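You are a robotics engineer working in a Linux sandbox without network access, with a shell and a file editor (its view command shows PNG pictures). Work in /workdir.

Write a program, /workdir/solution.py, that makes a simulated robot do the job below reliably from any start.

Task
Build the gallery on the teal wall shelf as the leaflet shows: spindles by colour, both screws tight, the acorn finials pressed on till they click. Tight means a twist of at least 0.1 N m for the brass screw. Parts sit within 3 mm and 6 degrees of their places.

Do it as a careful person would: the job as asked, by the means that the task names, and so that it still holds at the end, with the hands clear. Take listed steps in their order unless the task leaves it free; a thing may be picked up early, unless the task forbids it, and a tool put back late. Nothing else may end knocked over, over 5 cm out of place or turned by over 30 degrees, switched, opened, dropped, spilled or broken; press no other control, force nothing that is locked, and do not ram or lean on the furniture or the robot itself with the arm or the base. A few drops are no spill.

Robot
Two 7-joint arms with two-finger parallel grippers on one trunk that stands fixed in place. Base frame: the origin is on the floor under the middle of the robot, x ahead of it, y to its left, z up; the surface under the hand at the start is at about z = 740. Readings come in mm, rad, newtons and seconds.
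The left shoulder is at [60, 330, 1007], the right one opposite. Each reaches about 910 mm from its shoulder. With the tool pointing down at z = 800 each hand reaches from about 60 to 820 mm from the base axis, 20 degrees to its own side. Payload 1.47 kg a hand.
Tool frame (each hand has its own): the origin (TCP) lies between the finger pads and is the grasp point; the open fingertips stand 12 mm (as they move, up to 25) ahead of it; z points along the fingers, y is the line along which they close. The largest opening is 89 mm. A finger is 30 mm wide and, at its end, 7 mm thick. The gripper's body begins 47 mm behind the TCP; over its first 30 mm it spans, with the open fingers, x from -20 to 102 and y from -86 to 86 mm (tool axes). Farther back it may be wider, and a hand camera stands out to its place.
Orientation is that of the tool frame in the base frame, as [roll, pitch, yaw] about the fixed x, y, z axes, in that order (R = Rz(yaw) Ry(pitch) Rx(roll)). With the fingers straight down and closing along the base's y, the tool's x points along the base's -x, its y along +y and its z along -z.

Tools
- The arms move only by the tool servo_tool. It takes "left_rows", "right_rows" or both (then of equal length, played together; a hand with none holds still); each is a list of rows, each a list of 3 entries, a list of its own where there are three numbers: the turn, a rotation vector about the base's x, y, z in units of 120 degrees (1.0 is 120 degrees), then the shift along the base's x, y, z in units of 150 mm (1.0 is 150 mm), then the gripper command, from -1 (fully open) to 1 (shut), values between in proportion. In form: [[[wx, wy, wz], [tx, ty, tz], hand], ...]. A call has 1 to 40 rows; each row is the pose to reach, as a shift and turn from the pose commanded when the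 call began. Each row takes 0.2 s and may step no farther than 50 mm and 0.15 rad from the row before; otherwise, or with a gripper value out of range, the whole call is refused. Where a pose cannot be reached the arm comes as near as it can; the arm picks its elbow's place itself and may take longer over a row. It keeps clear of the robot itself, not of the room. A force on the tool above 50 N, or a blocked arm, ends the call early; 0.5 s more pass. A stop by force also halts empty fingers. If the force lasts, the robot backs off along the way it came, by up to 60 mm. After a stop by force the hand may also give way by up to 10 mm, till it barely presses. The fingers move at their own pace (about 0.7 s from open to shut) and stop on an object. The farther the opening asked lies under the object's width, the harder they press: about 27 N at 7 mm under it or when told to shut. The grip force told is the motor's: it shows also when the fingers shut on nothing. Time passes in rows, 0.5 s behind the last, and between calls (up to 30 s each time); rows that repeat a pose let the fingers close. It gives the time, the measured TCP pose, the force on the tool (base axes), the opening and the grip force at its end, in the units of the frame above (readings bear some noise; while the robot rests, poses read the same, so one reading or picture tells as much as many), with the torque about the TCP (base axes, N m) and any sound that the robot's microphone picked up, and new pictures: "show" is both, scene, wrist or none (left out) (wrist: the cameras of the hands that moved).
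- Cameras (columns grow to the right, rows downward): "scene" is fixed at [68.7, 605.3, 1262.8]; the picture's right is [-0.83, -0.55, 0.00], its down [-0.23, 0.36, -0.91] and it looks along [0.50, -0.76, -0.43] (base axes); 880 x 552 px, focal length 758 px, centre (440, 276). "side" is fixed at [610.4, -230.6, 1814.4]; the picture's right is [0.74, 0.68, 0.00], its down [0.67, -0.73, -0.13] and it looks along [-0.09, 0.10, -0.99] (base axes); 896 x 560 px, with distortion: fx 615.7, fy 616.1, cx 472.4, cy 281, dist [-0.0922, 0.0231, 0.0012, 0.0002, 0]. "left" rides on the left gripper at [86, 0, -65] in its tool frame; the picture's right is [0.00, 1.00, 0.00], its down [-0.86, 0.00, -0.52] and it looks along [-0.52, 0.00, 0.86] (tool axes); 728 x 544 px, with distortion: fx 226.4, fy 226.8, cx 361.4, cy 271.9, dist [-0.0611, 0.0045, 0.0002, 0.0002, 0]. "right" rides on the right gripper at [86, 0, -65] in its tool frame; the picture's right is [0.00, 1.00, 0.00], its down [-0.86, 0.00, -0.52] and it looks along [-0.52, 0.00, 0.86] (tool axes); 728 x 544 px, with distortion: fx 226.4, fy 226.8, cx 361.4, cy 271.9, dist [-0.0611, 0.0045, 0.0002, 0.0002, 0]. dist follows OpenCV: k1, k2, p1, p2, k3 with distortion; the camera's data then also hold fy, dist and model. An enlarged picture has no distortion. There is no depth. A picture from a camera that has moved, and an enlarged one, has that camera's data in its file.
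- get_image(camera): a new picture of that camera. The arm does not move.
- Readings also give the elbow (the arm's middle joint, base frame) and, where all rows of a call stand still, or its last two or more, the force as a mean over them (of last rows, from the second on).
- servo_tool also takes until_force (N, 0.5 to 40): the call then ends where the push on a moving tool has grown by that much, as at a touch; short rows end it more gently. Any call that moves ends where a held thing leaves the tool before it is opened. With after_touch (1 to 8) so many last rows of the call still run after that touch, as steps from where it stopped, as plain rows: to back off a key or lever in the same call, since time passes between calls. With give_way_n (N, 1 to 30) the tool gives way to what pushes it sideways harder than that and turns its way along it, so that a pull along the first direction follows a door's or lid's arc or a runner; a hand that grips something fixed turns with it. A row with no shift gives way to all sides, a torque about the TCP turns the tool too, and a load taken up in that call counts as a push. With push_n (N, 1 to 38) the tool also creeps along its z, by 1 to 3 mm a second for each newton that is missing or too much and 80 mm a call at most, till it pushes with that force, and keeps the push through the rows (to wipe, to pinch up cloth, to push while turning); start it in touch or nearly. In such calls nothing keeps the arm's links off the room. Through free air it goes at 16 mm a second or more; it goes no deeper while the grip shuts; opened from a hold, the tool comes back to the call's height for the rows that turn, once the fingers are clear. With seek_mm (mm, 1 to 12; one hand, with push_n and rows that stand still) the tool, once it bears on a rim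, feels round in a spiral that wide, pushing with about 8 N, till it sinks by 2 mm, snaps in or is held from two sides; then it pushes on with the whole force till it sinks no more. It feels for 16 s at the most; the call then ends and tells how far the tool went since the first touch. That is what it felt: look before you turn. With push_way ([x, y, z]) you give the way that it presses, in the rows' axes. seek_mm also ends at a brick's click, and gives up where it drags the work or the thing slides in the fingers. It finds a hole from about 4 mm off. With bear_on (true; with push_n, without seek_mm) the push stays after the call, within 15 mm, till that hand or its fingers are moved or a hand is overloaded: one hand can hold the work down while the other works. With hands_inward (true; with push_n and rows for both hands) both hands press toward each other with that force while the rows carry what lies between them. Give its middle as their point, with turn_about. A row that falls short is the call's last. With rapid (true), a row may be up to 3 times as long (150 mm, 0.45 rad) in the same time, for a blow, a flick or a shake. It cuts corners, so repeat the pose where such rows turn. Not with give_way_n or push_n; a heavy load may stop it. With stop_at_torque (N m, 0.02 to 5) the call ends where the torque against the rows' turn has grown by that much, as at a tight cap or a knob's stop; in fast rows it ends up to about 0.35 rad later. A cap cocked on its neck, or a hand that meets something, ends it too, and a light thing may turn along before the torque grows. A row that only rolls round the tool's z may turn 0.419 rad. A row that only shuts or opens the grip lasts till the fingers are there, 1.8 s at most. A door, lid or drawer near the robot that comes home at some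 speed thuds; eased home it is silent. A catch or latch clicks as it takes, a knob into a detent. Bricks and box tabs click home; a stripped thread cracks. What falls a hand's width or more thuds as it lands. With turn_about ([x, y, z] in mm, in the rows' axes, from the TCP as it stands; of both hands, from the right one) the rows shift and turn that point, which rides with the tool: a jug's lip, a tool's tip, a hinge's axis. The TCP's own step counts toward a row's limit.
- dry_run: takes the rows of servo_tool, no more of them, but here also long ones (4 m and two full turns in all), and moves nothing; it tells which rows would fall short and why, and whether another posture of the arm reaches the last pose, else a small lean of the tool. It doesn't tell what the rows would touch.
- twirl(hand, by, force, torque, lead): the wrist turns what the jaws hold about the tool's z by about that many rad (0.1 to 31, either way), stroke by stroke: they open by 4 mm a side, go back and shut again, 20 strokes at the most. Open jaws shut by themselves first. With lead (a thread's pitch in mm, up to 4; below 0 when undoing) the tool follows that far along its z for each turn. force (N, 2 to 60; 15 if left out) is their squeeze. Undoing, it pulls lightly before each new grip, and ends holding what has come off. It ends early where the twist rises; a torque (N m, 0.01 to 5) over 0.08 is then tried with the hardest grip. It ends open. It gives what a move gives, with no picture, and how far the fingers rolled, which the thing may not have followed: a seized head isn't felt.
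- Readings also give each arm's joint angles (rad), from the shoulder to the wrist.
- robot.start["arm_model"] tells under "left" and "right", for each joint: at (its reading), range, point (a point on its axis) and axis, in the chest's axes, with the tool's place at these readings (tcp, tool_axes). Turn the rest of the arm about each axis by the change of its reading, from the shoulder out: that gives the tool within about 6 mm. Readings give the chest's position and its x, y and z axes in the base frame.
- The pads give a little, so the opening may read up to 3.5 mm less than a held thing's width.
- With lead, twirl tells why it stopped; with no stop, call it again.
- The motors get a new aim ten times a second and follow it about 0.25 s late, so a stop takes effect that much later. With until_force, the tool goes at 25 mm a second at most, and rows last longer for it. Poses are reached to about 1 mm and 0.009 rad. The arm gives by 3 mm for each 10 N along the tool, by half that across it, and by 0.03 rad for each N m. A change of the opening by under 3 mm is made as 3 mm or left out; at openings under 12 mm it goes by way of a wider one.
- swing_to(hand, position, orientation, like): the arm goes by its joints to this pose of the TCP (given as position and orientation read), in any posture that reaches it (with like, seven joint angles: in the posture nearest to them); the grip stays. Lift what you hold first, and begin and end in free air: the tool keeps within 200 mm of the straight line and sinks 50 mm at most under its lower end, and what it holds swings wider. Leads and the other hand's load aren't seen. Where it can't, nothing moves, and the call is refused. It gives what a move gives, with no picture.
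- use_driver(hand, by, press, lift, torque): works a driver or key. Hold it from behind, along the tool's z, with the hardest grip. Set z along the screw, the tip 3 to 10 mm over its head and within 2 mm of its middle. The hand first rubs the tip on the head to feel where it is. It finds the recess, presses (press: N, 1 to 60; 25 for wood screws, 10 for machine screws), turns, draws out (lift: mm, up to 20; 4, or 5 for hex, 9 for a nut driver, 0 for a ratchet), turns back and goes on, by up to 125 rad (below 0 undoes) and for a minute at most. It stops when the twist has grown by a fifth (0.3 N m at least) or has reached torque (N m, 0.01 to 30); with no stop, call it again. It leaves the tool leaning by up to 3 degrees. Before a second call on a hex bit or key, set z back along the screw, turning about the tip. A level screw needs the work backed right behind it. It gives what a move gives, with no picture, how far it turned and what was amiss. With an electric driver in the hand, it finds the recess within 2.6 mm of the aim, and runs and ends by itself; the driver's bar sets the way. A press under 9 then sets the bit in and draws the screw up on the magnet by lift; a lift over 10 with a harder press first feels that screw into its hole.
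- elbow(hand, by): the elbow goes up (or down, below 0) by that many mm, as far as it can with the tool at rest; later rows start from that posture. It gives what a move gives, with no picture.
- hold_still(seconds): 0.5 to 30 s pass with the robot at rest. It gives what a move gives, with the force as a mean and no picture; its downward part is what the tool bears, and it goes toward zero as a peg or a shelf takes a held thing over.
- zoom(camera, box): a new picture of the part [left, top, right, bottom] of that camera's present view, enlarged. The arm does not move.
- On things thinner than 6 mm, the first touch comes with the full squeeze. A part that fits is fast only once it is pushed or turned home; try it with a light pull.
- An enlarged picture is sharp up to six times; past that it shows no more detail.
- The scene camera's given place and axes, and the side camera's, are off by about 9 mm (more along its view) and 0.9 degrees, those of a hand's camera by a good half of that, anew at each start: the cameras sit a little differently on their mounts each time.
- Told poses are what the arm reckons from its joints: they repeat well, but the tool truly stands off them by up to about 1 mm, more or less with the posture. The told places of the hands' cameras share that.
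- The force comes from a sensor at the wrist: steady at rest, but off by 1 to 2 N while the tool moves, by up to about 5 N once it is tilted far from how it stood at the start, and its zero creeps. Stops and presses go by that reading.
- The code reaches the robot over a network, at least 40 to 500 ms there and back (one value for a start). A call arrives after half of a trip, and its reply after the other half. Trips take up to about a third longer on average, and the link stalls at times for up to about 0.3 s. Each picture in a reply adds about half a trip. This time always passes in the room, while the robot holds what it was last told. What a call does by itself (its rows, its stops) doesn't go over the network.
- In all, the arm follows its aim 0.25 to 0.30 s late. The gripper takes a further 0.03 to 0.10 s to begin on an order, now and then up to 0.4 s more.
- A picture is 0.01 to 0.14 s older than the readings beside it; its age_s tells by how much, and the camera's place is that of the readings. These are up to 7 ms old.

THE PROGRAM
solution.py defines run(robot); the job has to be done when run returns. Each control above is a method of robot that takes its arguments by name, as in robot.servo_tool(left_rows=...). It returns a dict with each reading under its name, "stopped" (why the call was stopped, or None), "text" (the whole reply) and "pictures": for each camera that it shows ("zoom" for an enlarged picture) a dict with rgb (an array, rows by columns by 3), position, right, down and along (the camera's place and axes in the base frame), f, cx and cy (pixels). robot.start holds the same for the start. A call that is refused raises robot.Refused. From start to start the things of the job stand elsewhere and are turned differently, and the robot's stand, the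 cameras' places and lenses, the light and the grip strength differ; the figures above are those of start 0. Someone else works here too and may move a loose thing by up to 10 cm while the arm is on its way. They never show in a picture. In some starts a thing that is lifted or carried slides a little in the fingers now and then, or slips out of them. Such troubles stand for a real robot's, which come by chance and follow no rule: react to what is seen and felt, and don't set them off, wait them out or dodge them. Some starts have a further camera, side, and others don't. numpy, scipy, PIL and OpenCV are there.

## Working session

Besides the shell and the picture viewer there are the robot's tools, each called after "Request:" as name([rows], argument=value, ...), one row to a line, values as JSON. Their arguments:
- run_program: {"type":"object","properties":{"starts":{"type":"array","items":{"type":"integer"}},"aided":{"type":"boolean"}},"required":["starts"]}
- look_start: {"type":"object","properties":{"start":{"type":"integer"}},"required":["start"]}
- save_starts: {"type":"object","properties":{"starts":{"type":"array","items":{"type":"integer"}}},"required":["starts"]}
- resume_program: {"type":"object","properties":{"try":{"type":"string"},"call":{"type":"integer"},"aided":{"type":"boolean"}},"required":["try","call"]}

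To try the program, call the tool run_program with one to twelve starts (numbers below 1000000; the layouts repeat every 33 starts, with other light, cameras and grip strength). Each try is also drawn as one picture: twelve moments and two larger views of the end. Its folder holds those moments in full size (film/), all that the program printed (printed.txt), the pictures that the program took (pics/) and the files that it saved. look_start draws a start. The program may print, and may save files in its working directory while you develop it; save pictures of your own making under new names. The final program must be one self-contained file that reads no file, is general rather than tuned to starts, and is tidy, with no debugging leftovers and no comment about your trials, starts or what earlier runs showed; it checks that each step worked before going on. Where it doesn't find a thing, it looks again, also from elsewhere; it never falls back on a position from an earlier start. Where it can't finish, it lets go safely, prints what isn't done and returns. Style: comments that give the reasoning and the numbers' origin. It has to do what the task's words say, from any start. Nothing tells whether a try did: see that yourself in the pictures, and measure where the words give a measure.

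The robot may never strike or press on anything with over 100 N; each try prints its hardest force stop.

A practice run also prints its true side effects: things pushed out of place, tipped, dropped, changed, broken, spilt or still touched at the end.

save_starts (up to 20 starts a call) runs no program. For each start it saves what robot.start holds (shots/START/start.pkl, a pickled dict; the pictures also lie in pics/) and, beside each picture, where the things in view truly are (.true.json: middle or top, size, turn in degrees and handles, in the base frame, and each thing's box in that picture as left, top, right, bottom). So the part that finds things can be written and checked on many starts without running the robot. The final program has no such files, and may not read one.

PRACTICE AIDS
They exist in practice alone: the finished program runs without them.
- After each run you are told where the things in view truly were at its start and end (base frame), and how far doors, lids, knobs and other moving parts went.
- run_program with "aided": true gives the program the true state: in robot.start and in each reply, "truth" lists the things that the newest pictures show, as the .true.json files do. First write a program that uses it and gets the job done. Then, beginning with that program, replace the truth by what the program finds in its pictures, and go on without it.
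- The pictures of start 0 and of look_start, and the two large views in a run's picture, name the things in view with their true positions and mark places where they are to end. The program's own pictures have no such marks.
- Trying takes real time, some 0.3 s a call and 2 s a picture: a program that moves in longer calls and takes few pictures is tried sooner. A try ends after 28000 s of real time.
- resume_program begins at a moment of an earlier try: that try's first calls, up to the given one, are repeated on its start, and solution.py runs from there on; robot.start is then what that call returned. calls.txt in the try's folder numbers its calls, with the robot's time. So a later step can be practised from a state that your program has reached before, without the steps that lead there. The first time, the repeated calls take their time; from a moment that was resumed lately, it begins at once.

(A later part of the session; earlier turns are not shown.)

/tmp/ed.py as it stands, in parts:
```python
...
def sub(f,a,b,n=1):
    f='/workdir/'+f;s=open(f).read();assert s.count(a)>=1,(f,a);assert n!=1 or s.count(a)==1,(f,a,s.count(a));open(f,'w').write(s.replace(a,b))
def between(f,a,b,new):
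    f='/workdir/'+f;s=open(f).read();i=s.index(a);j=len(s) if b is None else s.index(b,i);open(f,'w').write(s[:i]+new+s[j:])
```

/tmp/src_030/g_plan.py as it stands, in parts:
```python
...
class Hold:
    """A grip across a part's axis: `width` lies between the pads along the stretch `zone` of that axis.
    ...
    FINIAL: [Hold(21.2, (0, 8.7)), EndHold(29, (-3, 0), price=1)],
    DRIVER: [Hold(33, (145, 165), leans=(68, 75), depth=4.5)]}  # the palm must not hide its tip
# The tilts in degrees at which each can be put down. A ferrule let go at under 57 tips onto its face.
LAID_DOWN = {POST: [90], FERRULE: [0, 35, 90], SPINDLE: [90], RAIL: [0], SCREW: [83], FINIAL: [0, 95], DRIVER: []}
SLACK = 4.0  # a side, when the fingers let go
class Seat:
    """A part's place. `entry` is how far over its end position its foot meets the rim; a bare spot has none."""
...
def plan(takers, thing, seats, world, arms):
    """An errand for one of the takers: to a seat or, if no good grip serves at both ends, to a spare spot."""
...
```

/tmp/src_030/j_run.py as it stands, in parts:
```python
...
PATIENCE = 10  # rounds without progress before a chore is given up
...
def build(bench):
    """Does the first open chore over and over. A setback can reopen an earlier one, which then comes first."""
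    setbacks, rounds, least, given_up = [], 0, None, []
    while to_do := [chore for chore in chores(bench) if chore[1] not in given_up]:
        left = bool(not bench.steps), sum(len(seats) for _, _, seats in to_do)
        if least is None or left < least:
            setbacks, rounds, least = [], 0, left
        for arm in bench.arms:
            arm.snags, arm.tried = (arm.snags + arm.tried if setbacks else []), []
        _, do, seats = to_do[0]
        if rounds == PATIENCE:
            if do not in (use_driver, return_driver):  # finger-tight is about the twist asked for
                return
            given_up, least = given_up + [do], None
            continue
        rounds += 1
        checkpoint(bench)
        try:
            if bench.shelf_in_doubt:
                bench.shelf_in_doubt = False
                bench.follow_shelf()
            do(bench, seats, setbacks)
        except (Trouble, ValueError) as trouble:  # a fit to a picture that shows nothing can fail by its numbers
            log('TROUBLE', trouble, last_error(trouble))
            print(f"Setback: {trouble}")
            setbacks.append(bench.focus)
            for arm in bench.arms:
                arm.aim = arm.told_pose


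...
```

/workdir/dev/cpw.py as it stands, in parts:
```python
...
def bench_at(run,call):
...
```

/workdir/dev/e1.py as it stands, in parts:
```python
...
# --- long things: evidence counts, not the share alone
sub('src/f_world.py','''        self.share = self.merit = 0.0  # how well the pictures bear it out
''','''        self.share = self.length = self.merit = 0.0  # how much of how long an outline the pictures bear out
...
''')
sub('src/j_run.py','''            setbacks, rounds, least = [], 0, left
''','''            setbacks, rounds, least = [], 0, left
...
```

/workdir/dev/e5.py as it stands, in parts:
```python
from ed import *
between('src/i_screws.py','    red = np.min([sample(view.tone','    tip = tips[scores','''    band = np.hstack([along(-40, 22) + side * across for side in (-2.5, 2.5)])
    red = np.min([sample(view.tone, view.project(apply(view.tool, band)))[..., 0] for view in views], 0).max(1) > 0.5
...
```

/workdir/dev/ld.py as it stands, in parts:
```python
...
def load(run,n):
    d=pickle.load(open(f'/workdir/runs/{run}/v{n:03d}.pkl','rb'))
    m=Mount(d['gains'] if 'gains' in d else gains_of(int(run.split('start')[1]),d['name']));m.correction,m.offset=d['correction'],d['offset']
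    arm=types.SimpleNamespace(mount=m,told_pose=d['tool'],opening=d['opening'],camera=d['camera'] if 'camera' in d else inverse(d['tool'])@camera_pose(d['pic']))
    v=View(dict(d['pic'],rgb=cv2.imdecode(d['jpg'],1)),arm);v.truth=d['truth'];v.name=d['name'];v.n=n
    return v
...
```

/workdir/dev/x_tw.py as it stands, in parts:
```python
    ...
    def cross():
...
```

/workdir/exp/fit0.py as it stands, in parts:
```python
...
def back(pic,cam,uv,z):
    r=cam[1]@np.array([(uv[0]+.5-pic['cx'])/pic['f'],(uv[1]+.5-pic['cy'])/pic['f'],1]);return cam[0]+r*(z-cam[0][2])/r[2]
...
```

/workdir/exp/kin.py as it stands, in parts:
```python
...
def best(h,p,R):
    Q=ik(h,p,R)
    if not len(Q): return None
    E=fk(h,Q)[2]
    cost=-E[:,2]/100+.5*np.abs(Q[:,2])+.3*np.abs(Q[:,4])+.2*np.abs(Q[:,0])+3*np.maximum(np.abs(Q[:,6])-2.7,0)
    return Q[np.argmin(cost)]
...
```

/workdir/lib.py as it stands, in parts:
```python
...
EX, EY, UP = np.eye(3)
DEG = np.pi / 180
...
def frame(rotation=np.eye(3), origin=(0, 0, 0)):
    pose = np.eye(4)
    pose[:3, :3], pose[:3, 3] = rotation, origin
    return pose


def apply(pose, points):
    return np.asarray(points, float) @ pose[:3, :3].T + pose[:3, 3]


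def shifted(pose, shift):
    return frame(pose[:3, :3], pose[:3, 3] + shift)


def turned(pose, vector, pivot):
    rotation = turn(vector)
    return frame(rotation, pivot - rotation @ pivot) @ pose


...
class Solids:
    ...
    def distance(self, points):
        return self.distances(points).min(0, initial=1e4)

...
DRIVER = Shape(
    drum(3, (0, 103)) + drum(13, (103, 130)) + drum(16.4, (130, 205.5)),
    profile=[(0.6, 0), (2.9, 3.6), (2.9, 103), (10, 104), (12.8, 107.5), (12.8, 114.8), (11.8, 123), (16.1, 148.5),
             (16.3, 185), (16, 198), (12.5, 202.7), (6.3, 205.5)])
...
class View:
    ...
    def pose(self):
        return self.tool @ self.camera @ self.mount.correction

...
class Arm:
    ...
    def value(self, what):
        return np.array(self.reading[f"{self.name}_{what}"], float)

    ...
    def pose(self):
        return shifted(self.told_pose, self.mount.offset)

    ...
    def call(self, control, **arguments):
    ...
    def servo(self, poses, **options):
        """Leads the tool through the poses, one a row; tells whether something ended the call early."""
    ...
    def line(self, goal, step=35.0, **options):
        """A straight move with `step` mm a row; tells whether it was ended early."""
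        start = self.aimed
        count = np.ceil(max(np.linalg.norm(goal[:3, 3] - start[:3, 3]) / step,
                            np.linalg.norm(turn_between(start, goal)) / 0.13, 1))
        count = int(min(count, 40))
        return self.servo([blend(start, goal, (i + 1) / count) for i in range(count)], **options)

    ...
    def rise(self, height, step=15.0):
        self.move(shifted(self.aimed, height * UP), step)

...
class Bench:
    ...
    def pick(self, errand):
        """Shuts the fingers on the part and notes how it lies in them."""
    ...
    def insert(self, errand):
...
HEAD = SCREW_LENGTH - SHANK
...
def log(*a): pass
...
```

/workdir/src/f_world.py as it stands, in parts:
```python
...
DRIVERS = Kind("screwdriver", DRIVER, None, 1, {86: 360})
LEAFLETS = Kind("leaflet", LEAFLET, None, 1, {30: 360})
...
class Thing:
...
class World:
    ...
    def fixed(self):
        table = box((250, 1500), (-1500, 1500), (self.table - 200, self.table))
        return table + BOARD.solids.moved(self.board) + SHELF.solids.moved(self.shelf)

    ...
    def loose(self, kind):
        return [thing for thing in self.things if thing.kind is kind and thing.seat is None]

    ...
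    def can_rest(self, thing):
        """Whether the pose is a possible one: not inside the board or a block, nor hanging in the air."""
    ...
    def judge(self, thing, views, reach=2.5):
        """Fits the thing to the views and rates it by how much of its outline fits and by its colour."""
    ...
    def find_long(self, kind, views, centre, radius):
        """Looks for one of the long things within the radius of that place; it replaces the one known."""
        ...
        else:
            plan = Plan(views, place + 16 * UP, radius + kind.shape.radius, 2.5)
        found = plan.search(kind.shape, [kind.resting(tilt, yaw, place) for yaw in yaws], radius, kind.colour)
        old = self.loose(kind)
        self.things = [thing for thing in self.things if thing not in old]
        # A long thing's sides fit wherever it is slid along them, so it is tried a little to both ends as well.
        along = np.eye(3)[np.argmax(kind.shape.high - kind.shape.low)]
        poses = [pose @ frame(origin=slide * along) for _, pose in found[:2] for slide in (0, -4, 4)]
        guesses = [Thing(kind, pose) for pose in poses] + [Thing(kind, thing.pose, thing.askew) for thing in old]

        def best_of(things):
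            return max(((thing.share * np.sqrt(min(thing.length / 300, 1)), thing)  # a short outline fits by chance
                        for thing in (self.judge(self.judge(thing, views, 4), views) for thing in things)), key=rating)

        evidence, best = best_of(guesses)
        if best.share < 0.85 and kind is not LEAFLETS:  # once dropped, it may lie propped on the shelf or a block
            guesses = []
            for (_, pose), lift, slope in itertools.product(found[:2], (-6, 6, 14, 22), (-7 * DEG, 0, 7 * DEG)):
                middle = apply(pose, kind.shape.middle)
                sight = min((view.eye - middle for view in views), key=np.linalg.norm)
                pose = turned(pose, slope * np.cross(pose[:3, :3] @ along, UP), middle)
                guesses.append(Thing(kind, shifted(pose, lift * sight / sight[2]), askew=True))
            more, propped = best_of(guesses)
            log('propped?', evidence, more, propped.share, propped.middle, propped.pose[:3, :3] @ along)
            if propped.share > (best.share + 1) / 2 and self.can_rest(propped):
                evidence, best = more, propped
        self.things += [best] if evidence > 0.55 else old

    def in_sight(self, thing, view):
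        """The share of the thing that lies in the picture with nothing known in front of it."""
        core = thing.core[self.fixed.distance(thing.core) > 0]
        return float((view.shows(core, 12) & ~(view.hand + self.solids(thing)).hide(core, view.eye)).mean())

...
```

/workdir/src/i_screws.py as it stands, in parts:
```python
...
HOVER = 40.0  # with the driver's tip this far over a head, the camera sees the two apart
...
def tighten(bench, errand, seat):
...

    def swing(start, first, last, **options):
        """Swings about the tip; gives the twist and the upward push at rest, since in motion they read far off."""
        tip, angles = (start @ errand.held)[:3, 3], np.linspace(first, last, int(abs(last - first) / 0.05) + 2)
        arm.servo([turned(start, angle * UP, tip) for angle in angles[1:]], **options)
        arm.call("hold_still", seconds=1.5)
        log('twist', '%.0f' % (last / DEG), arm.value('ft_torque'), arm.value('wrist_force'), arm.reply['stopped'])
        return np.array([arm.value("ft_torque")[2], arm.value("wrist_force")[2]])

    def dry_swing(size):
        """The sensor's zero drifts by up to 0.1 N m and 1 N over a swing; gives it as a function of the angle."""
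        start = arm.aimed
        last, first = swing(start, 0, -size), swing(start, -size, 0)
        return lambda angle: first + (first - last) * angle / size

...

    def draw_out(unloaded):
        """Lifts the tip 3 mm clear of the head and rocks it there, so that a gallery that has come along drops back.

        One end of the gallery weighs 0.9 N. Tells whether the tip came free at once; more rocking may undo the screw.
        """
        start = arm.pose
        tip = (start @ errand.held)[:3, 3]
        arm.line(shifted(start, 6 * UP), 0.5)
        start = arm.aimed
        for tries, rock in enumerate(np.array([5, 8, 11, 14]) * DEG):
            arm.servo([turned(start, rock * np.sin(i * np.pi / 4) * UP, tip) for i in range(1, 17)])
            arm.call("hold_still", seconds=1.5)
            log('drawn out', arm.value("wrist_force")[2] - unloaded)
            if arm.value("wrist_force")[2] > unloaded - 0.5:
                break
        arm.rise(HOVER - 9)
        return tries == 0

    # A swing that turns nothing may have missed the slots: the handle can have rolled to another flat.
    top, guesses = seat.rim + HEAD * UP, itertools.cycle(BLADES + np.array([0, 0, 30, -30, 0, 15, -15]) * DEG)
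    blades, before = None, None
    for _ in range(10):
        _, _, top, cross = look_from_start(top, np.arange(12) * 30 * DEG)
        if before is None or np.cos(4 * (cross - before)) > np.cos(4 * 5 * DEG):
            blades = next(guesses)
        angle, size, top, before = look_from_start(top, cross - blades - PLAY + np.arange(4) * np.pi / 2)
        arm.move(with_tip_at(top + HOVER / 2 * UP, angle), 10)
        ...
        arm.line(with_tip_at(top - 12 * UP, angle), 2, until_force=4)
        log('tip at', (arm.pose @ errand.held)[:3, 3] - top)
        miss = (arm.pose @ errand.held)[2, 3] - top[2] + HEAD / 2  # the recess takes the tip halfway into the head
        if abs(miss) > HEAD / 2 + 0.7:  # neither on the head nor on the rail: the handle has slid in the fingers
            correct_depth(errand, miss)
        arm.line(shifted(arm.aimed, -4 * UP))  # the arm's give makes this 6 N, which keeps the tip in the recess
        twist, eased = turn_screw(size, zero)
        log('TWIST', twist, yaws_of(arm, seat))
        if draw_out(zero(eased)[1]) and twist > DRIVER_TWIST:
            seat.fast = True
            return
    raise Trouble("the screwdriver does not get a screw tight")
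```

```bash
cd /workdir; cat > /tmp/e2.py <<'EOF'
import sys
sys.path.insert(0,'dev')
from ed import *
between('src/i_screws.py', "    def swing(start, first, last, **options):", "    def dry_swing(size):", '''    def felt():
        """The twist and the upward push on the tool, at rest, since in motion they read far off."""
        arm.call("hold_still", seconds=1.5)
        log('twist', arm.value('ft_torque'), arm.value('wrist_force'))
        return np.array([arm.value("ft_torque")[2], arm.value("wrist_force")[2]])

    def swing(start, first, last, **options):
        tip, angles = (start @ errand.held)[:3, 3], np.linspace(first, last, int(abs(last - first) / 0.05) + 2)
        arm.servo([turned(start, angle * UP, tip) for angle in angles[1:]], **options)
        log('swung', '%.0f' % (last / DEG), arm.reply['stopped'])
        return felt()

''')
between('src/i_screws.py', "    def draw_out(unloaded):", "    # A swing that turns nothing may have missed", '''    def draw_out(unloaded):
        """Lifts the tip 3 mm clear of the head and rocks it there, so that a gallery that has come along drops back.

        Tells whether the tip was free after the first rocking; the wider ones may undo the screw.
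        """
        arm.line(shifted(arm.pose, 6 * UP), 0.5)
        start = arm.aimed
        tip = (start @ errand.held)[:3, 3]
        for tries, rock in enumerate(np.array([5, 8, 11, 14]) * DEG):
            arm.servo([turned(start, rock * np.sin(i * np.pi / 4) * UP, tip) for i in range(1, 17)])
            twist, push = felt() - unloaded
            log('drawn out', twist, push)
            if abs(twist) < 0.07 and push > -0.6:  # only a twisted tip sticks, and one end of the gallery weighs 0.8 N
                break
        arm.rise(HOVER - 9)
        return tries == 0

''')
sub('src/i_screws.py', "draw_out(zero(eased)[1])", "draw_out(zero(eased))")
EOF
python3 /tmp/e2.py; sed -n 140,330p src/g_plan.py; grep -n "DRIVER = " -A8 src/b_shapes.py
```

```text
            if abs(tool[2, 1]) < skew and tool[2, 2] < 0.3 and tool[2, 0] > -0.72:
                tilt = np.arctan2(tool[2, 0], -tool[2, 2])
                cost = arm.posture(tool, near, pull=0.06)[1] + max(0.5 * tilt, -1.2 * tilt) + 4 * abs(tool[2, 1])
                cost += 1.5 * sum(np.linalg.norm(snag[:3, 3] - tool[:3, 3]) < 50
                                  and np.linalg.norm(turn_between(snag, tool)) < 20 * DEG for snag in arm.snags)
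                found.append((cost, base, index))
    return sorted((way for way in found if way[0] < np.inf), key=rating)


def clearing(top, pose, opening):
    """How far the hand has to rise from this pose to have its fingertips well over that height."""
    return top + 15 - fingertip_height(pose, opening)


def reachable(arm, pose, lift, solids):
    """A posture for the pose from which the hand can also go straight up, by that lift or more; else None."""
    (q, _), high = arm.posture(pose), shifted(pose, max(lift + 8, 60) * UP)
    if q is not None and arm.link_room(q, solids) > 0 and len(arm.postures(high)):
        return None if arm.follow(pose, high, q) is None else q
    return None


def first_clear(poses, opening, solids):
    """The index of the first pose at which the hand has room, or None."""
    points, gaps = hand_points(opening)
    solids, left = solids.near(apply(poses[0], (20, 0, -90)), 220), np.arange(len(poses))
    while len(left):
        room = solids.distance(apply(poses[left[0]], points)) - gaps
        worst = room.argmin()
        if room[worst] > 0.8:
            return left[0]
        # The same point of the hand rules out most of the other poses at little cost.
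        left = left[solids.distance(poses[left, :3, :3] @ points[worst] + poses[left, :3, 3]) - gaps[worst] > 0.81]
    return None


def hidden_share(arm, tool, points, solids):
    """How many of the points the solids or the palm hide from the camera while the hand is at this pose."""
    hidden = (solids + PALM.grown(4).moved(tool)).hide(points[solids.distance(points) > 0], arm.eye_pose(tool)[:3, 3])
    return hidden.sum() / max(len(hidden), 1)


def best_pick(arm, thing, width, costs, grips, ways, solids):
    """The cheapest grip that has room: its cost, the grip, and the tool's pose, posture and opening."""
    best = np.inf, None, None
    for crowding, gap, margin in ((0, 6, 5), (0.7, 4, 2.5), (2, 2.5, 1), (5, 1.7, -0.3)):
        around = widened(solids, margin) + thing.solids
        for base_cost, base, _ in ways:
            within = base_cost + crowding + costs < best[0]
            i = first_clear(base @ grips[within], width + 2 * gap, around) if within.any() else None
            if i is None:
                continue
            pose = base @ grips[i]
            q = reachable(arm, pose, clearing(thing.top, pose, width + 2 * gap), solids)
            if q is not None:
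                hidden = hidden_share(arm, shifted(pose, 25 * UP), thing.core, solids)
                cost = base_cost + crowding + costs[i] + 2 * hidden
                best = min(best, (cost, grips[i], (pose, q, width + 2 * gap)), key=rating)
    return best


def best_place(arm, seats, width, grip, ways, solids):
    """The cheapest way to bring that grip to one of the seats: its cost, and the seat, pose and posture."""
    best = np.inf, None
    for crowding, margin in ((0, 5), (0.7, 2)):
        around = widened(solids, margin)
        for base_cost, base, index in ways:
            seat, pose = seats[index], base @ grip
            if base_cost + crowding < best[0] and hand_room(pose, width + 2 * SLACK, around) > 0.8:
                shape = seat.kind.shape
                q = reachable(arm, pose, clearing(apply(seat.pose, shape.points)[:, 2].max(), pose, width), solids)
                tool, part = shifted(pose, seat.hover), shifted(seat.pose, seat.hover)
                rim = seat.rim + UP + np.vstack([circle(4, 12), circle(11, 12)])
                blind = hidden_share(arm, tool, rim, solids + shape.solids.moved(part)) * (shape is not RAIL)
                hidden = hidden_share(arm, tool, apply(part, shape.core), solids)
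                cost = base_cost + crowding + 3 * hidden + 8 * blind ** 3
                if q is not None and cost < best[0]:
                    best = cost, (seat, pose, q)
    return best


def plan_errand(arms, thing, holds, seats, solids):
    """The cheapest way to take the thing to one of the seats in one grip, or None."""
    shape, options, best = thing.shape, [], None
    poses = [thing.pose] + [thing.pose @ frame(ry(np.pi), FERRULE_HEIGHT * UP)] * (shape is FERRULE)  # either end up
    for arm, hold, lean in [(arm, hold, lean) for arm in arms for hold in holds for lean in hold.leans(thing.pose)]:
        picks = ways_to_hold(arm, hold, shape, poses, lean, 0.4 if shape is DRIVER else 0.3, arm.joints)
        places = ways_to_hold(arm, hold, shape, [seat.pose for seat in seats], lean, 0.1) if picks else []
        if places:
            costs, grips = hold.grips(lean)
            _, base, index = places[0]
            high = fingertip_height(base @ grips, hold.width) > seats[index].floor + 1.3
            if high.any():
                least = picks[0][0] + costs[high][0] + places[0][0]
                options.append((least, arm, hold, costs[high], grips[high], picks, places))
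    for least, arm, hold, costs, grips, picks, places in sorted(options, key=rating):
        if best is not None and least > best.cost:
            break
        pick_cost, grip, pick = best_pick(arm, thing, hold.width, costs, grips, picks, solids)
        if pick is not None:
            place_cost, place = best_place(arm, seats, hold.width, grip, places, solids)
            if place is not None and (best is None or pick_cost + place_cost < best.cost):
                best = Errand(arm, thing, hold, pick_cost + place_cost, pick, place)
    return best


def spare_seats(world, thing, count):
    """Poses on so many free spots of the board, near the robot, where the thing can be put down and taken anew."""
    def room(points):
        return solids.distances(points)[solids.poses[:, 2, 3] > world.board_top].min(0)

    grid = np.stack(np.meshgrid(np.arange(-125, 126, 25), np.arange(-350, 351, 25), [BOARD_THICKNESS]), -1)
    spots, solids, chosen = apply(world.board, grid.reshape(-1, 3)), world.solids(thing), []
    crowding = np.maximum(50 + thing.shape.radius - room(spots + 8 * UP), 0)
    for spot in spots[(np.linalg.norm(spots[:, :2] - (480, 0), axis=1) / 100 + crowding / 8).argsort()]:
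        if len(chosen) < count and all(np.linalg.norm(spot - other) > 60 for other in chosen):
            chosen.append(spot)
    for tilt in LAID_DOWN[thing.shape]:
        yaws = np.arange(12) * 30 * DEG if tilt > 0 or thing.shape is RAIL else [0]
        poses = [thing.kind.resting(tilt * DEG, yaw, spot) for spot in chosen for yaw in yaws]
        yield [Seat(thing.kind, pose) for pose in poses
               if room(apply(pose, thing.shape.points)).min() > 5 and furthest_move(thing.shape, pose, thing.pose) > 6]


def plans_aside(takers, thing, seats, world, arms, count):
    """Errands that set the thing aside on one of so many spots, priced by how it could go on to a seat."""
    solids, holds = world.solids(thing), HOLDS[thing.shape]
    for spots in spare_seats(world, thing, count):
        while errand := plan_errand(takers, thing, holds, spots, solids):
            rest = errand.seat.pose
            errand.cost += 2.5 + 4 * (thing.shape is FERRULE) * (1 - rest[2, 2])  # on its side it may roll
            if thing.shape is FERRULE and rest[2, 2] > 0.5:
                rest = thing.kind.resting(0, 0, np.r_[rest[:2, 3], world.board_top])
            onward = plan_errand(arms, Thing(thing.kind, rest), holds[:1], seats, solids)
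            # A grip that only just fits may not once the thing lies there, and it would be set aside once more.
            doubt = bool(seats) * (np.clip(onward.cost - 8, 0, 5) if onward else 5)
            errand.cost += doubt
            yield errand
            if not doubt:
                break
            spots.remove(errand.seat)


def plan(takers, thing, seats, world, arms):
    """An errand for one of the takers: to a seat or, if no good grip serves at both ends, to a spare spot."""
    direct = plan_errand(takers, thing, HOLDS[thing.shape][:1], seats, world.solids(thing))
    if direct is not None and (direct.cost < 6.5 or thing.set_aside):
        return direct
    aside = list(plans_aside(takers, thing, seats, world, arms, 1))
    if direct is None and not aside:  # the best spot may be out of reach for the only arm that gets at the thing
        aside = list(itertools.islice(plans_aside(takers, thing, seats, world, arms, 12), 3))
    return min(filter(None, [direct] + aside), key=lambda errand: errand.cost, default=None)


def plan_tow(arms, ferrule, seats, world):
    """The shortest straight slide that brings a standing ferrule to where a hand can take it."""
    solids, on_board = world.solids(ferrule), ferrule.middle[2] > world.board_top + FERRULE_HEIGHT / 4
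    for length, way in itertools.product(range(40, 221, 20), circle(1, 36)):
        swept = ferrule.middle + np.arange(10, length + 1, 5)[:, None, None] * way + circle(11, 12)
        stays_level = not on_board or world.beyond_board(ferrule.middle + length * way) < -8
        if stays_level and solids.distance(swept.reshape(-1, 3)).min() > 2:
            short_of_it = Thing(FERRULES, shifted(ferrule.pose, (length - 15) * way))
            if plan_errand(arms, short_of_it, HOLDS[FERRULE][:1], seats, solids):
                return length * way
    raise Trouble("a ferrule stands where no hand gets at it")


def leaflet_steps(shelf):
    """The seats in the leaflet's order; within one step the order is free."""
    row, ends = PITCH * np.arange(-2, 3), (-POST_Y, POST_Y)
    post_top = POST_LENGTH - TENON
    rail_top = post_top + RAIL_HEIGHT

    def seats(kinds, ys, z, entry):
        return [Seat(kind, shelf @ frame(origin=(0, y, z)), entry) for kind, y in zip(itertools.cycle(kinds), ys)]

    return [seats([POSTS], ends, -TENON, TENON),
            seats([FERRULES], row, -RECESS, RECESS),
            seats([BLUE, ORANGE, YELLOW, ORANGE], row, FERRULE_HEIGHT - RECESS - SPINDLE_PIN, SPINDLE_PIN),
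            seats([RAILS], [0], post_top, 7),
            seats([SCREWS], ends, post_top - THREAD_START, RAIL_HEIGHT + THREAD_START),
            seats([FINIALS], ends, rail_top, SCREW_LENGTH - SHANK)]
243:DRIVER = Shape(
244-    drum(3, (0, 103)) + drum(13, (103, 130)) + drum(16.4, (130, 205.5)),
245-    profile=[(0.6, 0), (2.9, 3.6), (2.9, 103), (10, 104), (12.8, 107.5), (12.8, 114.8), (11.8, 123), (16.1, 148.5),
246-             (16.3, 185), (16, 198), (12.5, 202.7), (6.3, 205.5)])
247-LEAFLET = Shape(  # an A3 card that leans back by 30 degrees; here it stands upright, its face toward -x
248-    box((0, 8), (-240, 240), (0, 297)), box_edges((0, 0.1), (-210, 210), (0, 297), 6))
249-
250-# The board with the blocks that are fixed on it: two spindle racks, the post rack and the screw block.
251-BOARD_THICKNESS = 9.0
```

View /workdir/pics/m.png

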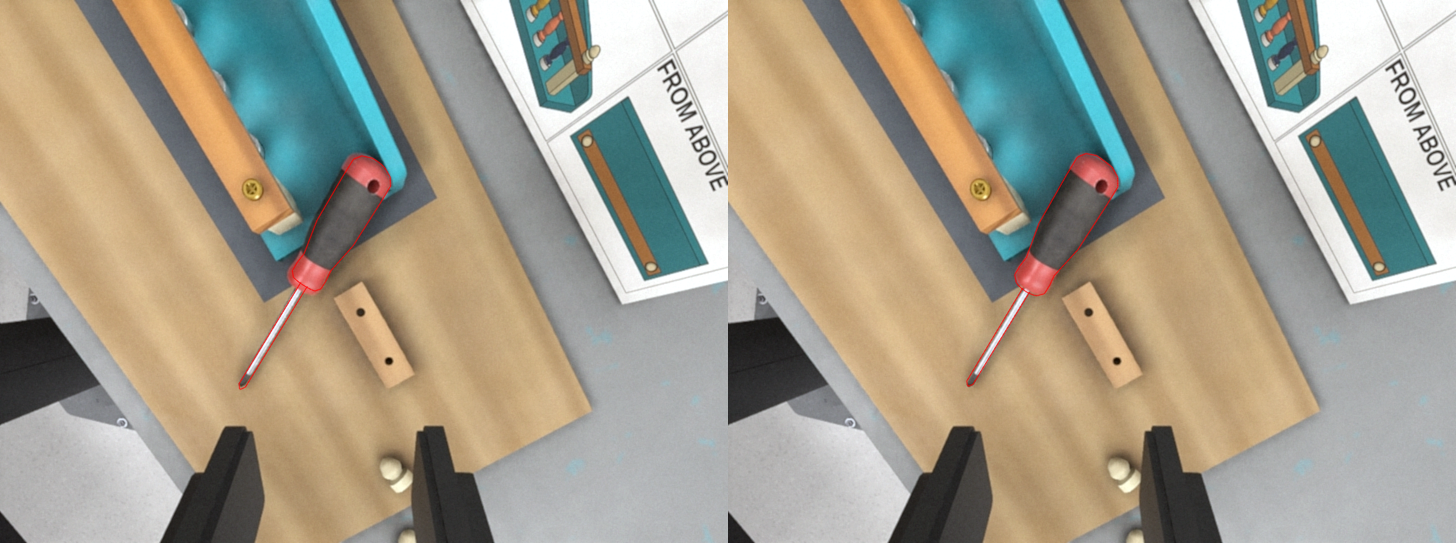

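```bash
cd /workdir; cat > /tmp/e3.py <<'EOF'
import sys
sys.path.insert(0,'dev')
from ed import *
sub('src/g_plan.py', '''    DRIVER: [Hold(33, (145, 165), leans=(68, 75), depth=4.5)]}  # the palm must not hide its tip''',
'''    DRIVER: [Hold(33, (145, 165), leans=(68, 75), depth=4.5),  # the palm must not hide its tip
             Hold(25, (108, 120), price=1, depth=4.5)]}''')
sub('src/g_plan.py', "FINIAL: [0, 95], DRIVER: []}", "FINIAL: [0, 95], DRIVER: [86]}")
sub('src/g_plan.py', "(direct.cost < 6.5 or thing.set_aside):", "(direct.cost < 6.5 or thing.set_aside or thing.kind is DRIVERS):")
sub('src/f_world.py', "if propped.share > (best.share + 1) / 2 and self.can_rest(propped):", "if propped.share > best.share + 0.15 and self.can_rest(propped):")
EOF
python3 /tmp/e3.py; cat build.py | head -40; cat dev/cpw.py; cat > dev/t_83b.py <<'EOF'
from cpw import *
from ld import *
import time,lib
lib.log=lambda *a: print('   ',*a)
w,arms,steps=bench_at('030_start83',663)
seat=[Seat(DRIVERS, frame(origin=steps[4][0].rim + UP), HEAD, HOVER - HEAD)]
for ns in ([129],[130],[130,131],[131],[132]):
    vs=[load('030_start83',n) for n in ns]
    w.things=[t for t in w.things if t.kind is not DRIVERS]
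    t=time.time()
    w.find_long(DRIVERS,vs,w.shelf[:3,3],400)
    for d in w.loose(DRIVERS):
        print(ns,d.middle,d.pose[:3,3],d.pose[:3,2],d.askew,'%.2f %.0f %.1f'%(d.share,d.length,d.merit),'%.1f s'%(time.time()-t), w.fixed.distance(apply(d.pose,d.shape.points)).min())
        t=time.time()
        e=plan(arms,d,seat,w,arms)
        print('  plan', e and (e.arm.name,e.hold.width,e.cost,e.pick[:3,3],e.pick[:3,2],e.seat in seat,e.seat.pose[:3,3],e.seat.pose[:3,2]),'%.1f s'%(time.time()-t))
EOF
python3 build.py dev/hooks.py dev/main.py; cd dev; python3 t_83b.py
```

```text
import sys,glob,re
src=''.join(open(f).read() for f in sorted(glob.glob('/workdir/src/*.py')))
open('/workdir/lib.py','w').write(src+"\ndef log(*a): pass\ndef checkpoint(*a): pass\ndef log_thing(t,length,colour): t.debug=t.share,length,colour\n")
if '--final' in sys.argv: src=re.sub(r'(?m)^ *(log|log_thing|checkpoint)\(.*\n','',src)
else:
    for f in sys.argv[1:]: src+='\n\n'+open(f).read()
compile(src,'solution.py','exec')
open('/workdir/solution.py','w').write(src)
from mkworld import *
import __main__
def bench_at(run,call):
    d=pickle.load(open(f'/workdir/runs/{run}/cp{call:04d}.pkl','rb'));i=int(run.split('start')[1])
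    import os
    arms=arms_of(i if os.path.exists(f'/workdir/shots/{i}') else 0)
    for a,v in zip(arms,d['arms']):
        a.mount=Mount(v[2]);a.mount.correction,a.mount.offset=v[:2];a.aim,a.grip,a.lens,a.camera,a.shoulder=v[3:]
    w=World(d['shelf']);w.board=d['board'];steps=leaflet_steps(w.shelf);seats=[s for st in steps for s in st]
    for n,p,m,sa,si in d['things']:
        t=Thing(KINDS[n],p);t.merit,t.set_aside=m,sa;w.things.append(t)
        if si is not None: t.seat=seats[si];t.seat.thing=t
    for s,x in zip(seats,d['extra']): s.fast,s.pose,s.entry,s.checked=x
    return w,arms,steps
    propped? 0.5432584326511349 0.7533353183658953 0.7533353183658953 [ 591.72 -162.85  777.15] [0.88 0.41 0.24]
[129] [ 591.72 -162.85  777.15] [ 501.46 -205.07  752.07] [0.88 0.41 0.24] True 0.75 434 3.1 2.5 s -1.2321977804661683
  plan ('right', 33, np.float64(5.120264913906414), array([ 655.76, -134.02,  810.8 ]), array([-0.15, -0.  , -0.99]), True, array([ 608.2 , -112.5 ,  856.09]), array([0., 0., 1.])) 1.3 s
    propped? 0.5616177023331809 0.8227076255491812 0.8227076255491812 [ 590.56 -162.64  771.26] [0.86 0.39 0.32]
[130] [ 592.94 -161.99  762.19] [ 501.07 -207.43  754.92] [0.89 0.44 0.07] False 0.56 416 0.3 2.6 s -9.928708927348566
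  plan None 17.9 s
    propped? 0.5668782525981261 0.8132563674869161 0.8132563674869161 [ 589.98 -163.23  773.28] [0.88 0.41 0.25]
[130, 131] [ 589.98 -163.23  773.28] [ 499.84 -205.58  748.03] [0.88 0.41 0.25] True 0.81 919 4.0 4.7 s -2.413051697808138
  plan ('right', 33, np.float64(6.031152838482718), array([ 653.09, -136.6 ,  804.8 ]), array([-0.2 ,  0.1 , -0.97]), True, array([ 608.2 , -112.5 ,  856.09]), array([0., 0., 1.])) 1.6 s
    propped? 0.49103188176143325 0.7949756320998863 0.7949756320998863 [ 591.   -161.76  767.43] [0.86 0.38 0.34]
    propped? 0.18467891389916916 0.21173331994415984 0.295340512549875 [586.29 -49.24 755.79] [-0.12 -0.97  0.21]
```

```bash
cd /workdir; cat > /tmp/e4.py <<'EOF'
import sys
sys.path.insert(0,'dev')
from ed import *
between('src/f_world.py', "        guesses = [Thing(kind, pose) for pose in poses] + [Thing(kind, thing.pose, thing.askew) for thing in old]", "    def in_sight(self, thing, view):", '''        guesses = [Thing(kind, pose) for pose in poses] + [Thing(kind, thing.pose, thing.askew) for thing in old]

        def best_of(things):
            things = [self.judge(self.judge(thing, views, 4), views) for thing in things]
            # A short stretch of outline finds a chance likeness almost anywhere.
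            return max(((thing.share * np.sqrt(min(thing.length / 300, 1)), thing) for thing in things
                        if not thing.askew or self.can_rest(thing)), key=rating, default=(0, None))

        evidence, best = best_of(guesses)
        if evidence < 0.75 and kind is not LEAFLETS:  # once dropped, it may lie propped on the shelf or a block
            guesses = []
            for (_, pose), lift, slope in itertools.product(found[:2], (-6, 6, 14, 22), (-9 * DEG, 0, 9 * DEG)):
                middle = apply(pose, kind.shape.middle)
                sight = min((view.eye - middle for view in views), key=np.linalg.norm)
                pose = turned(pose, slope * np.cross(pose[:3, :3] @ along, UP), middle)
                guesses.append(Thing(kind, shifted(pose, lift * sight / sight[2]), askew=True))
            more, propped = best_of(guesses)
            log('propped?', evidence, more, propped and (propped.middle, propped.pose[:3, :3] @ along))
            if more > max(evidence + 0.15, 0.68):  # with its tilt free, a shape fits more by chance
                evidence, best = more, propped
        self.things += [best] if evidence > 0.55 else old

''')
sub('src/j_run.py', '''            setbacks.append(bench.focus)
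''', '''            setbacks.append(bench.focus)
            rounds += 2 * isinstance(trouble, NoGrip)  # the whole table has been searched, or the thing is plain to see
''')
sub('src/j_run.py', "if rounds == PATIENCE:", "if rounds >= PATIENCE:")
EOF
python3 /tmp/e4.py; python3 build.py dev/hooks.py dev/main.py; cd dev; python3 t_83b.py; cd ..; grep -ac "TROUBLE no .* is found" runs/02[79]_*/log.txt runs/030_*/log.txt | grep -v ":0"; grep -a "TROUBLE no .* is found" runs/02[79]_*/log.txt runs/030_*/log.txt | cut -c1-140 | head -40
```

```text
    propped? 0.5432584326511349 0.7570222554563378 (array([ 589.5 , -163.77,  775.8 ]), array([0.88, 0.41, 0.26]))
[129] [ 589.5  -163.77  775.8 ] [ 499.55 -205.51  748.9 ] [0.88 0.41 0.26] True 0.76 435 3.2 2.8 s -1.4408678706953242
  plan ('right', 33, np.float64(5.8734309164851215), array([ 653.15, -136.16,  808.42]), array([-0.16,  0.06, -0.99]), True, array([ 608.2 , -112.5 ,  856.09]), array([0., 0., 1.])) 1.7 s
    propped? 0.5616177023331809 0.7746194715480867 (array([ 590.03, -163.23,  773.69]), array([0.88, 0.41, 0.24]))
[130] [ 590.03 -163.23  773.69] [ 499.86 -205.69  748.7 ] [0.88 0.41 0.24] True 0.77 439 3.4 2.8 s -1.760953350611337
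  plan ('right', 33, np.float64(5.534095163931141), array([ 655.79, -134.42,  806.99]), array([-0.18,  0.05, -0.98]), True, array([ 608.2 , -112.5 ,  856.09]), array([0., 0., 1.])) 1.4 s
    propped? 0.5668782525981261 0.8128643215154745 (array([ 589.96, -163.33,  773.7 ]), array([0.88, 0.41, 0.24]))
[130, 131] [ 589.96 -163.33  773.7 ] [ 499.77 -205.75  748.7 ] [0.88 0.41 0.24] True 0.81 921 4.0 4.6 s -1.7578669138313248
  plan ('right', 33, np.float64(5.533193874175302), array([ 655.73, -134.55,  807.01]), array([-0.18,  0.05, -0.98]), True, array([ 608.2 , -112.5 ,  856.09]), array([0., 0., 1.])) 1.4 s
    propped? 0.49103188176143325 0.7696997175906821 (array([ 589.98, -164.64,  779.81]), array([0.89, 0.45, 0.12]))
[131] [ 589.98 -164.64  779.81] [ 498.79 -210.47  767.89] [0.89 0.45 0.12] True 0.77 484 3.4 2.6 s -0.20208947341638428
  plan ('right', 33, np.float64(5.635805523808762), array([ 656.58, -134.77,  804.62]), array([-0.22,  0.1 , -0.97]), True, array([ 608.2 , -112.5 ,  856.09]), array([0., 0., 1.])) 1.3 s
    propped? 0.18467891389916916 0.16446215540190035 (array([591.58, -57.71, 784.32]), array([-0.18, -0.98,  0.09]))
runs/027_start21/log.txt:2
runs/027_start24/log.txt:10
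runs/027_start26/log.txt:3
runs/027_start27/log.txt:10
runs/029_start57/log.txt:1
runs/029_start60/log.txt:8
runs/030_start83/log.txt:17
runs/030_start84/log.txt:1
runs/027_start21/log.txt:[452  597.2] TROUBLE no post is found that can be gripped 
runs/027_start21/log.txt:[775 1006.8] TROUBLE no post is found that can be gripped 
runs/027_start24/log.txt:[535  879.7] TROUBLE no screw is found that can be gripped 
runs/027_start24/log.txt:[540  889.1] TROUBLE no screw is found that can be gripped 
runs/027_start24/log.txt:[545  896.8] TROUBLE no screw is found that can be gripped 
runs/027_start24/log.txt:[550  904.5] TROUBLE no screw is found that can be gripped 
runs/027_start24/log.txt:[555  912.4] TROUBLE no screw is found that can be gripped 
runs/027_start24/log.txt:[560  920.1] TROUBLE no screw is found that can be gripped 
runs/027_start24/log.txt:[565  927.7] TROUBLE no screw is found that can be gripped 
runs/027_start24/log.txt:[570  935.4] TROUBLE no screw is found that can be gripped 
runs/027_start24/log.txt:[575  943.2] TROUBLE no screw is found that can be gripped 
runs/027_start24/log.txt:[580  950.8] TROUBLE no screw is found that can be gripped 
runs/027_start26/log.txt:[672 1122.2] TROUBLE no screw is found that can be gripped 
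runs/027_start26/log.txt:[679 1132.4] TROUBLE no screw is found that can be gripped 
runs/027_start26/log.txt:[746 1240.1] TROUBLE no screw is found that can be gripped 
runs/027_start27/log.txt:[105  217.6] TROUBLE no post is found that can be gripped 
runs/027_start27/log.txt:[108  224.1] TROUBLE no post is found that can be gripped 
runs/027_start27/log.txt:[111  230.9] TROUBLE no post is found that can be gripped 
runs/027_start27/log.txt:[114  237.3] TROUBLE no post is found that can be gripped 
runs/027_start27/log.txt:[117  243.8] TROUBLE no post is found that can be gripped 
runs/027_start27/log.txt:[120  250.7] TROUBLE no post is found that can be gripped 
runs/027_start27/log.txt:[123  258.4] TROUBLE no post is found that can be gripped 
runs/027_start27/log.txt:[126  265.1] TROUBLE no post is found that can be gripped 
runs/027_start27/log.txt:[129  272.2] TROUBLE no post is found that can be gripped 
runs/027_start27/log.txt:[132  279.1] TROUBLE no post is found that can be gripped 
runs/029_start57/log.txt:[606  995.5] TROUBLE no screw is found that can be gripped 
runs/029_start60/log.txt:[315  667.2] TROUBLE no post is found that can be gripped 
runs/029_start60/log.txt:[318  673.2] TROUBLE no post is found that can be gripped 
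runs/029_start60/log.txt:[321  679.2] TROUBLE no post is found that can be gripped 
runs/029_start60/log.txt:[324  685.2] TROUBLE no post is found that can be gripped 
runs/029_start60/log.txt:[327  691.9] TROUBLE no post is found that can be gripped 
runs/029_start60/log.txt:[330  697.8] TROUBLE no post is found that can be gripped 
runs/029_start60/log.txt:[333  704.3] TROUBLE no post is found that can be gripped 
runs/029_start60/log.txt:[336  711.2] TROUBLE no post is found that can be gripped 
runs/030_start83/log.txt:[725 1322.1] TROUBLE no screwdriver is found that can be gripped 
runs/030_start83/log.txt:[796 1521.4] TROUBLE no screwdriver is found that can be gripped 
runs/030_start83/log.txt:[860 1718.7] TROUBLE no screwdriver is found that can be gripped 
runs/030_start83/log.txt:[926 1913.8] TROUBLE no screwdriver is found that can be gripped 
runs/030_start83/log.txt:[996 2118.3] TROUBLE no screwdriver is found that can be gripped 
runs/030_start83/log.txt:[1060 2320.7] TROUBLE no screwdriver is found that can be gripped 
```

```bash
cd /workdir; python3 - <<'EOF'
import sys
sys.path.insert(0,'dev')
from ed import *
sub('src/j_run.py', "rounds += 2 * isinstance(trouble, NoGrip)  # the whole table has been searched, or the thing is plain to see", "rounds += isinstance(trouble, NoGrip)  # a search of the whole table counts double")
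EOF
python3 build.py --final; python3 dev/lint.py; python3 build.py dev/hooks.py dev/main.py; rm -rf /tmp/src_033; cp -r src /tmp/src_033; cd dev; timeout 200 python3 t_plan.py 0 2 2>&1 | tail -5
```

```text
undefined set()
unused arg squared shape
2760 lines
  screw          [ -27. -181.  -16.] tilt  83 RELAY r 6.8 Hold yaw  102 tilt   53 open 18.8 -> [-155.  -14.  -17.] yaw  120 tilt   53
  finial         [ -72. -326.  -10.] tilt  95 r 6.1 yaw  114 tilt   -5 open 33.2 -> -135.0 yaw  -30 tilt   90 [ 0.14  0.45 -0.06  2.05 -0.09  0.62 -1.82] [ 0.89  0.73 -0.18  1.88 -1.77  1.32  2.64]
  finial         [  51. -286.  -10.] tilt  95 RELAY r 5.3 EndHold yaw  146 tilt    0 open 41 -> [-155.  -38.   -9.] yaw  -30 tilt    0
      then l 6.3 yaw   60 tilt   -5 open 33.2 -> 135.0 yaw  -45 tilt   90 [0.57 0.55 0.03 1.88 0.11 0.71 1.57] [ 0.51  0.6  -0.52  2.25  2.46  1.48 -2.69]
  time 48
```

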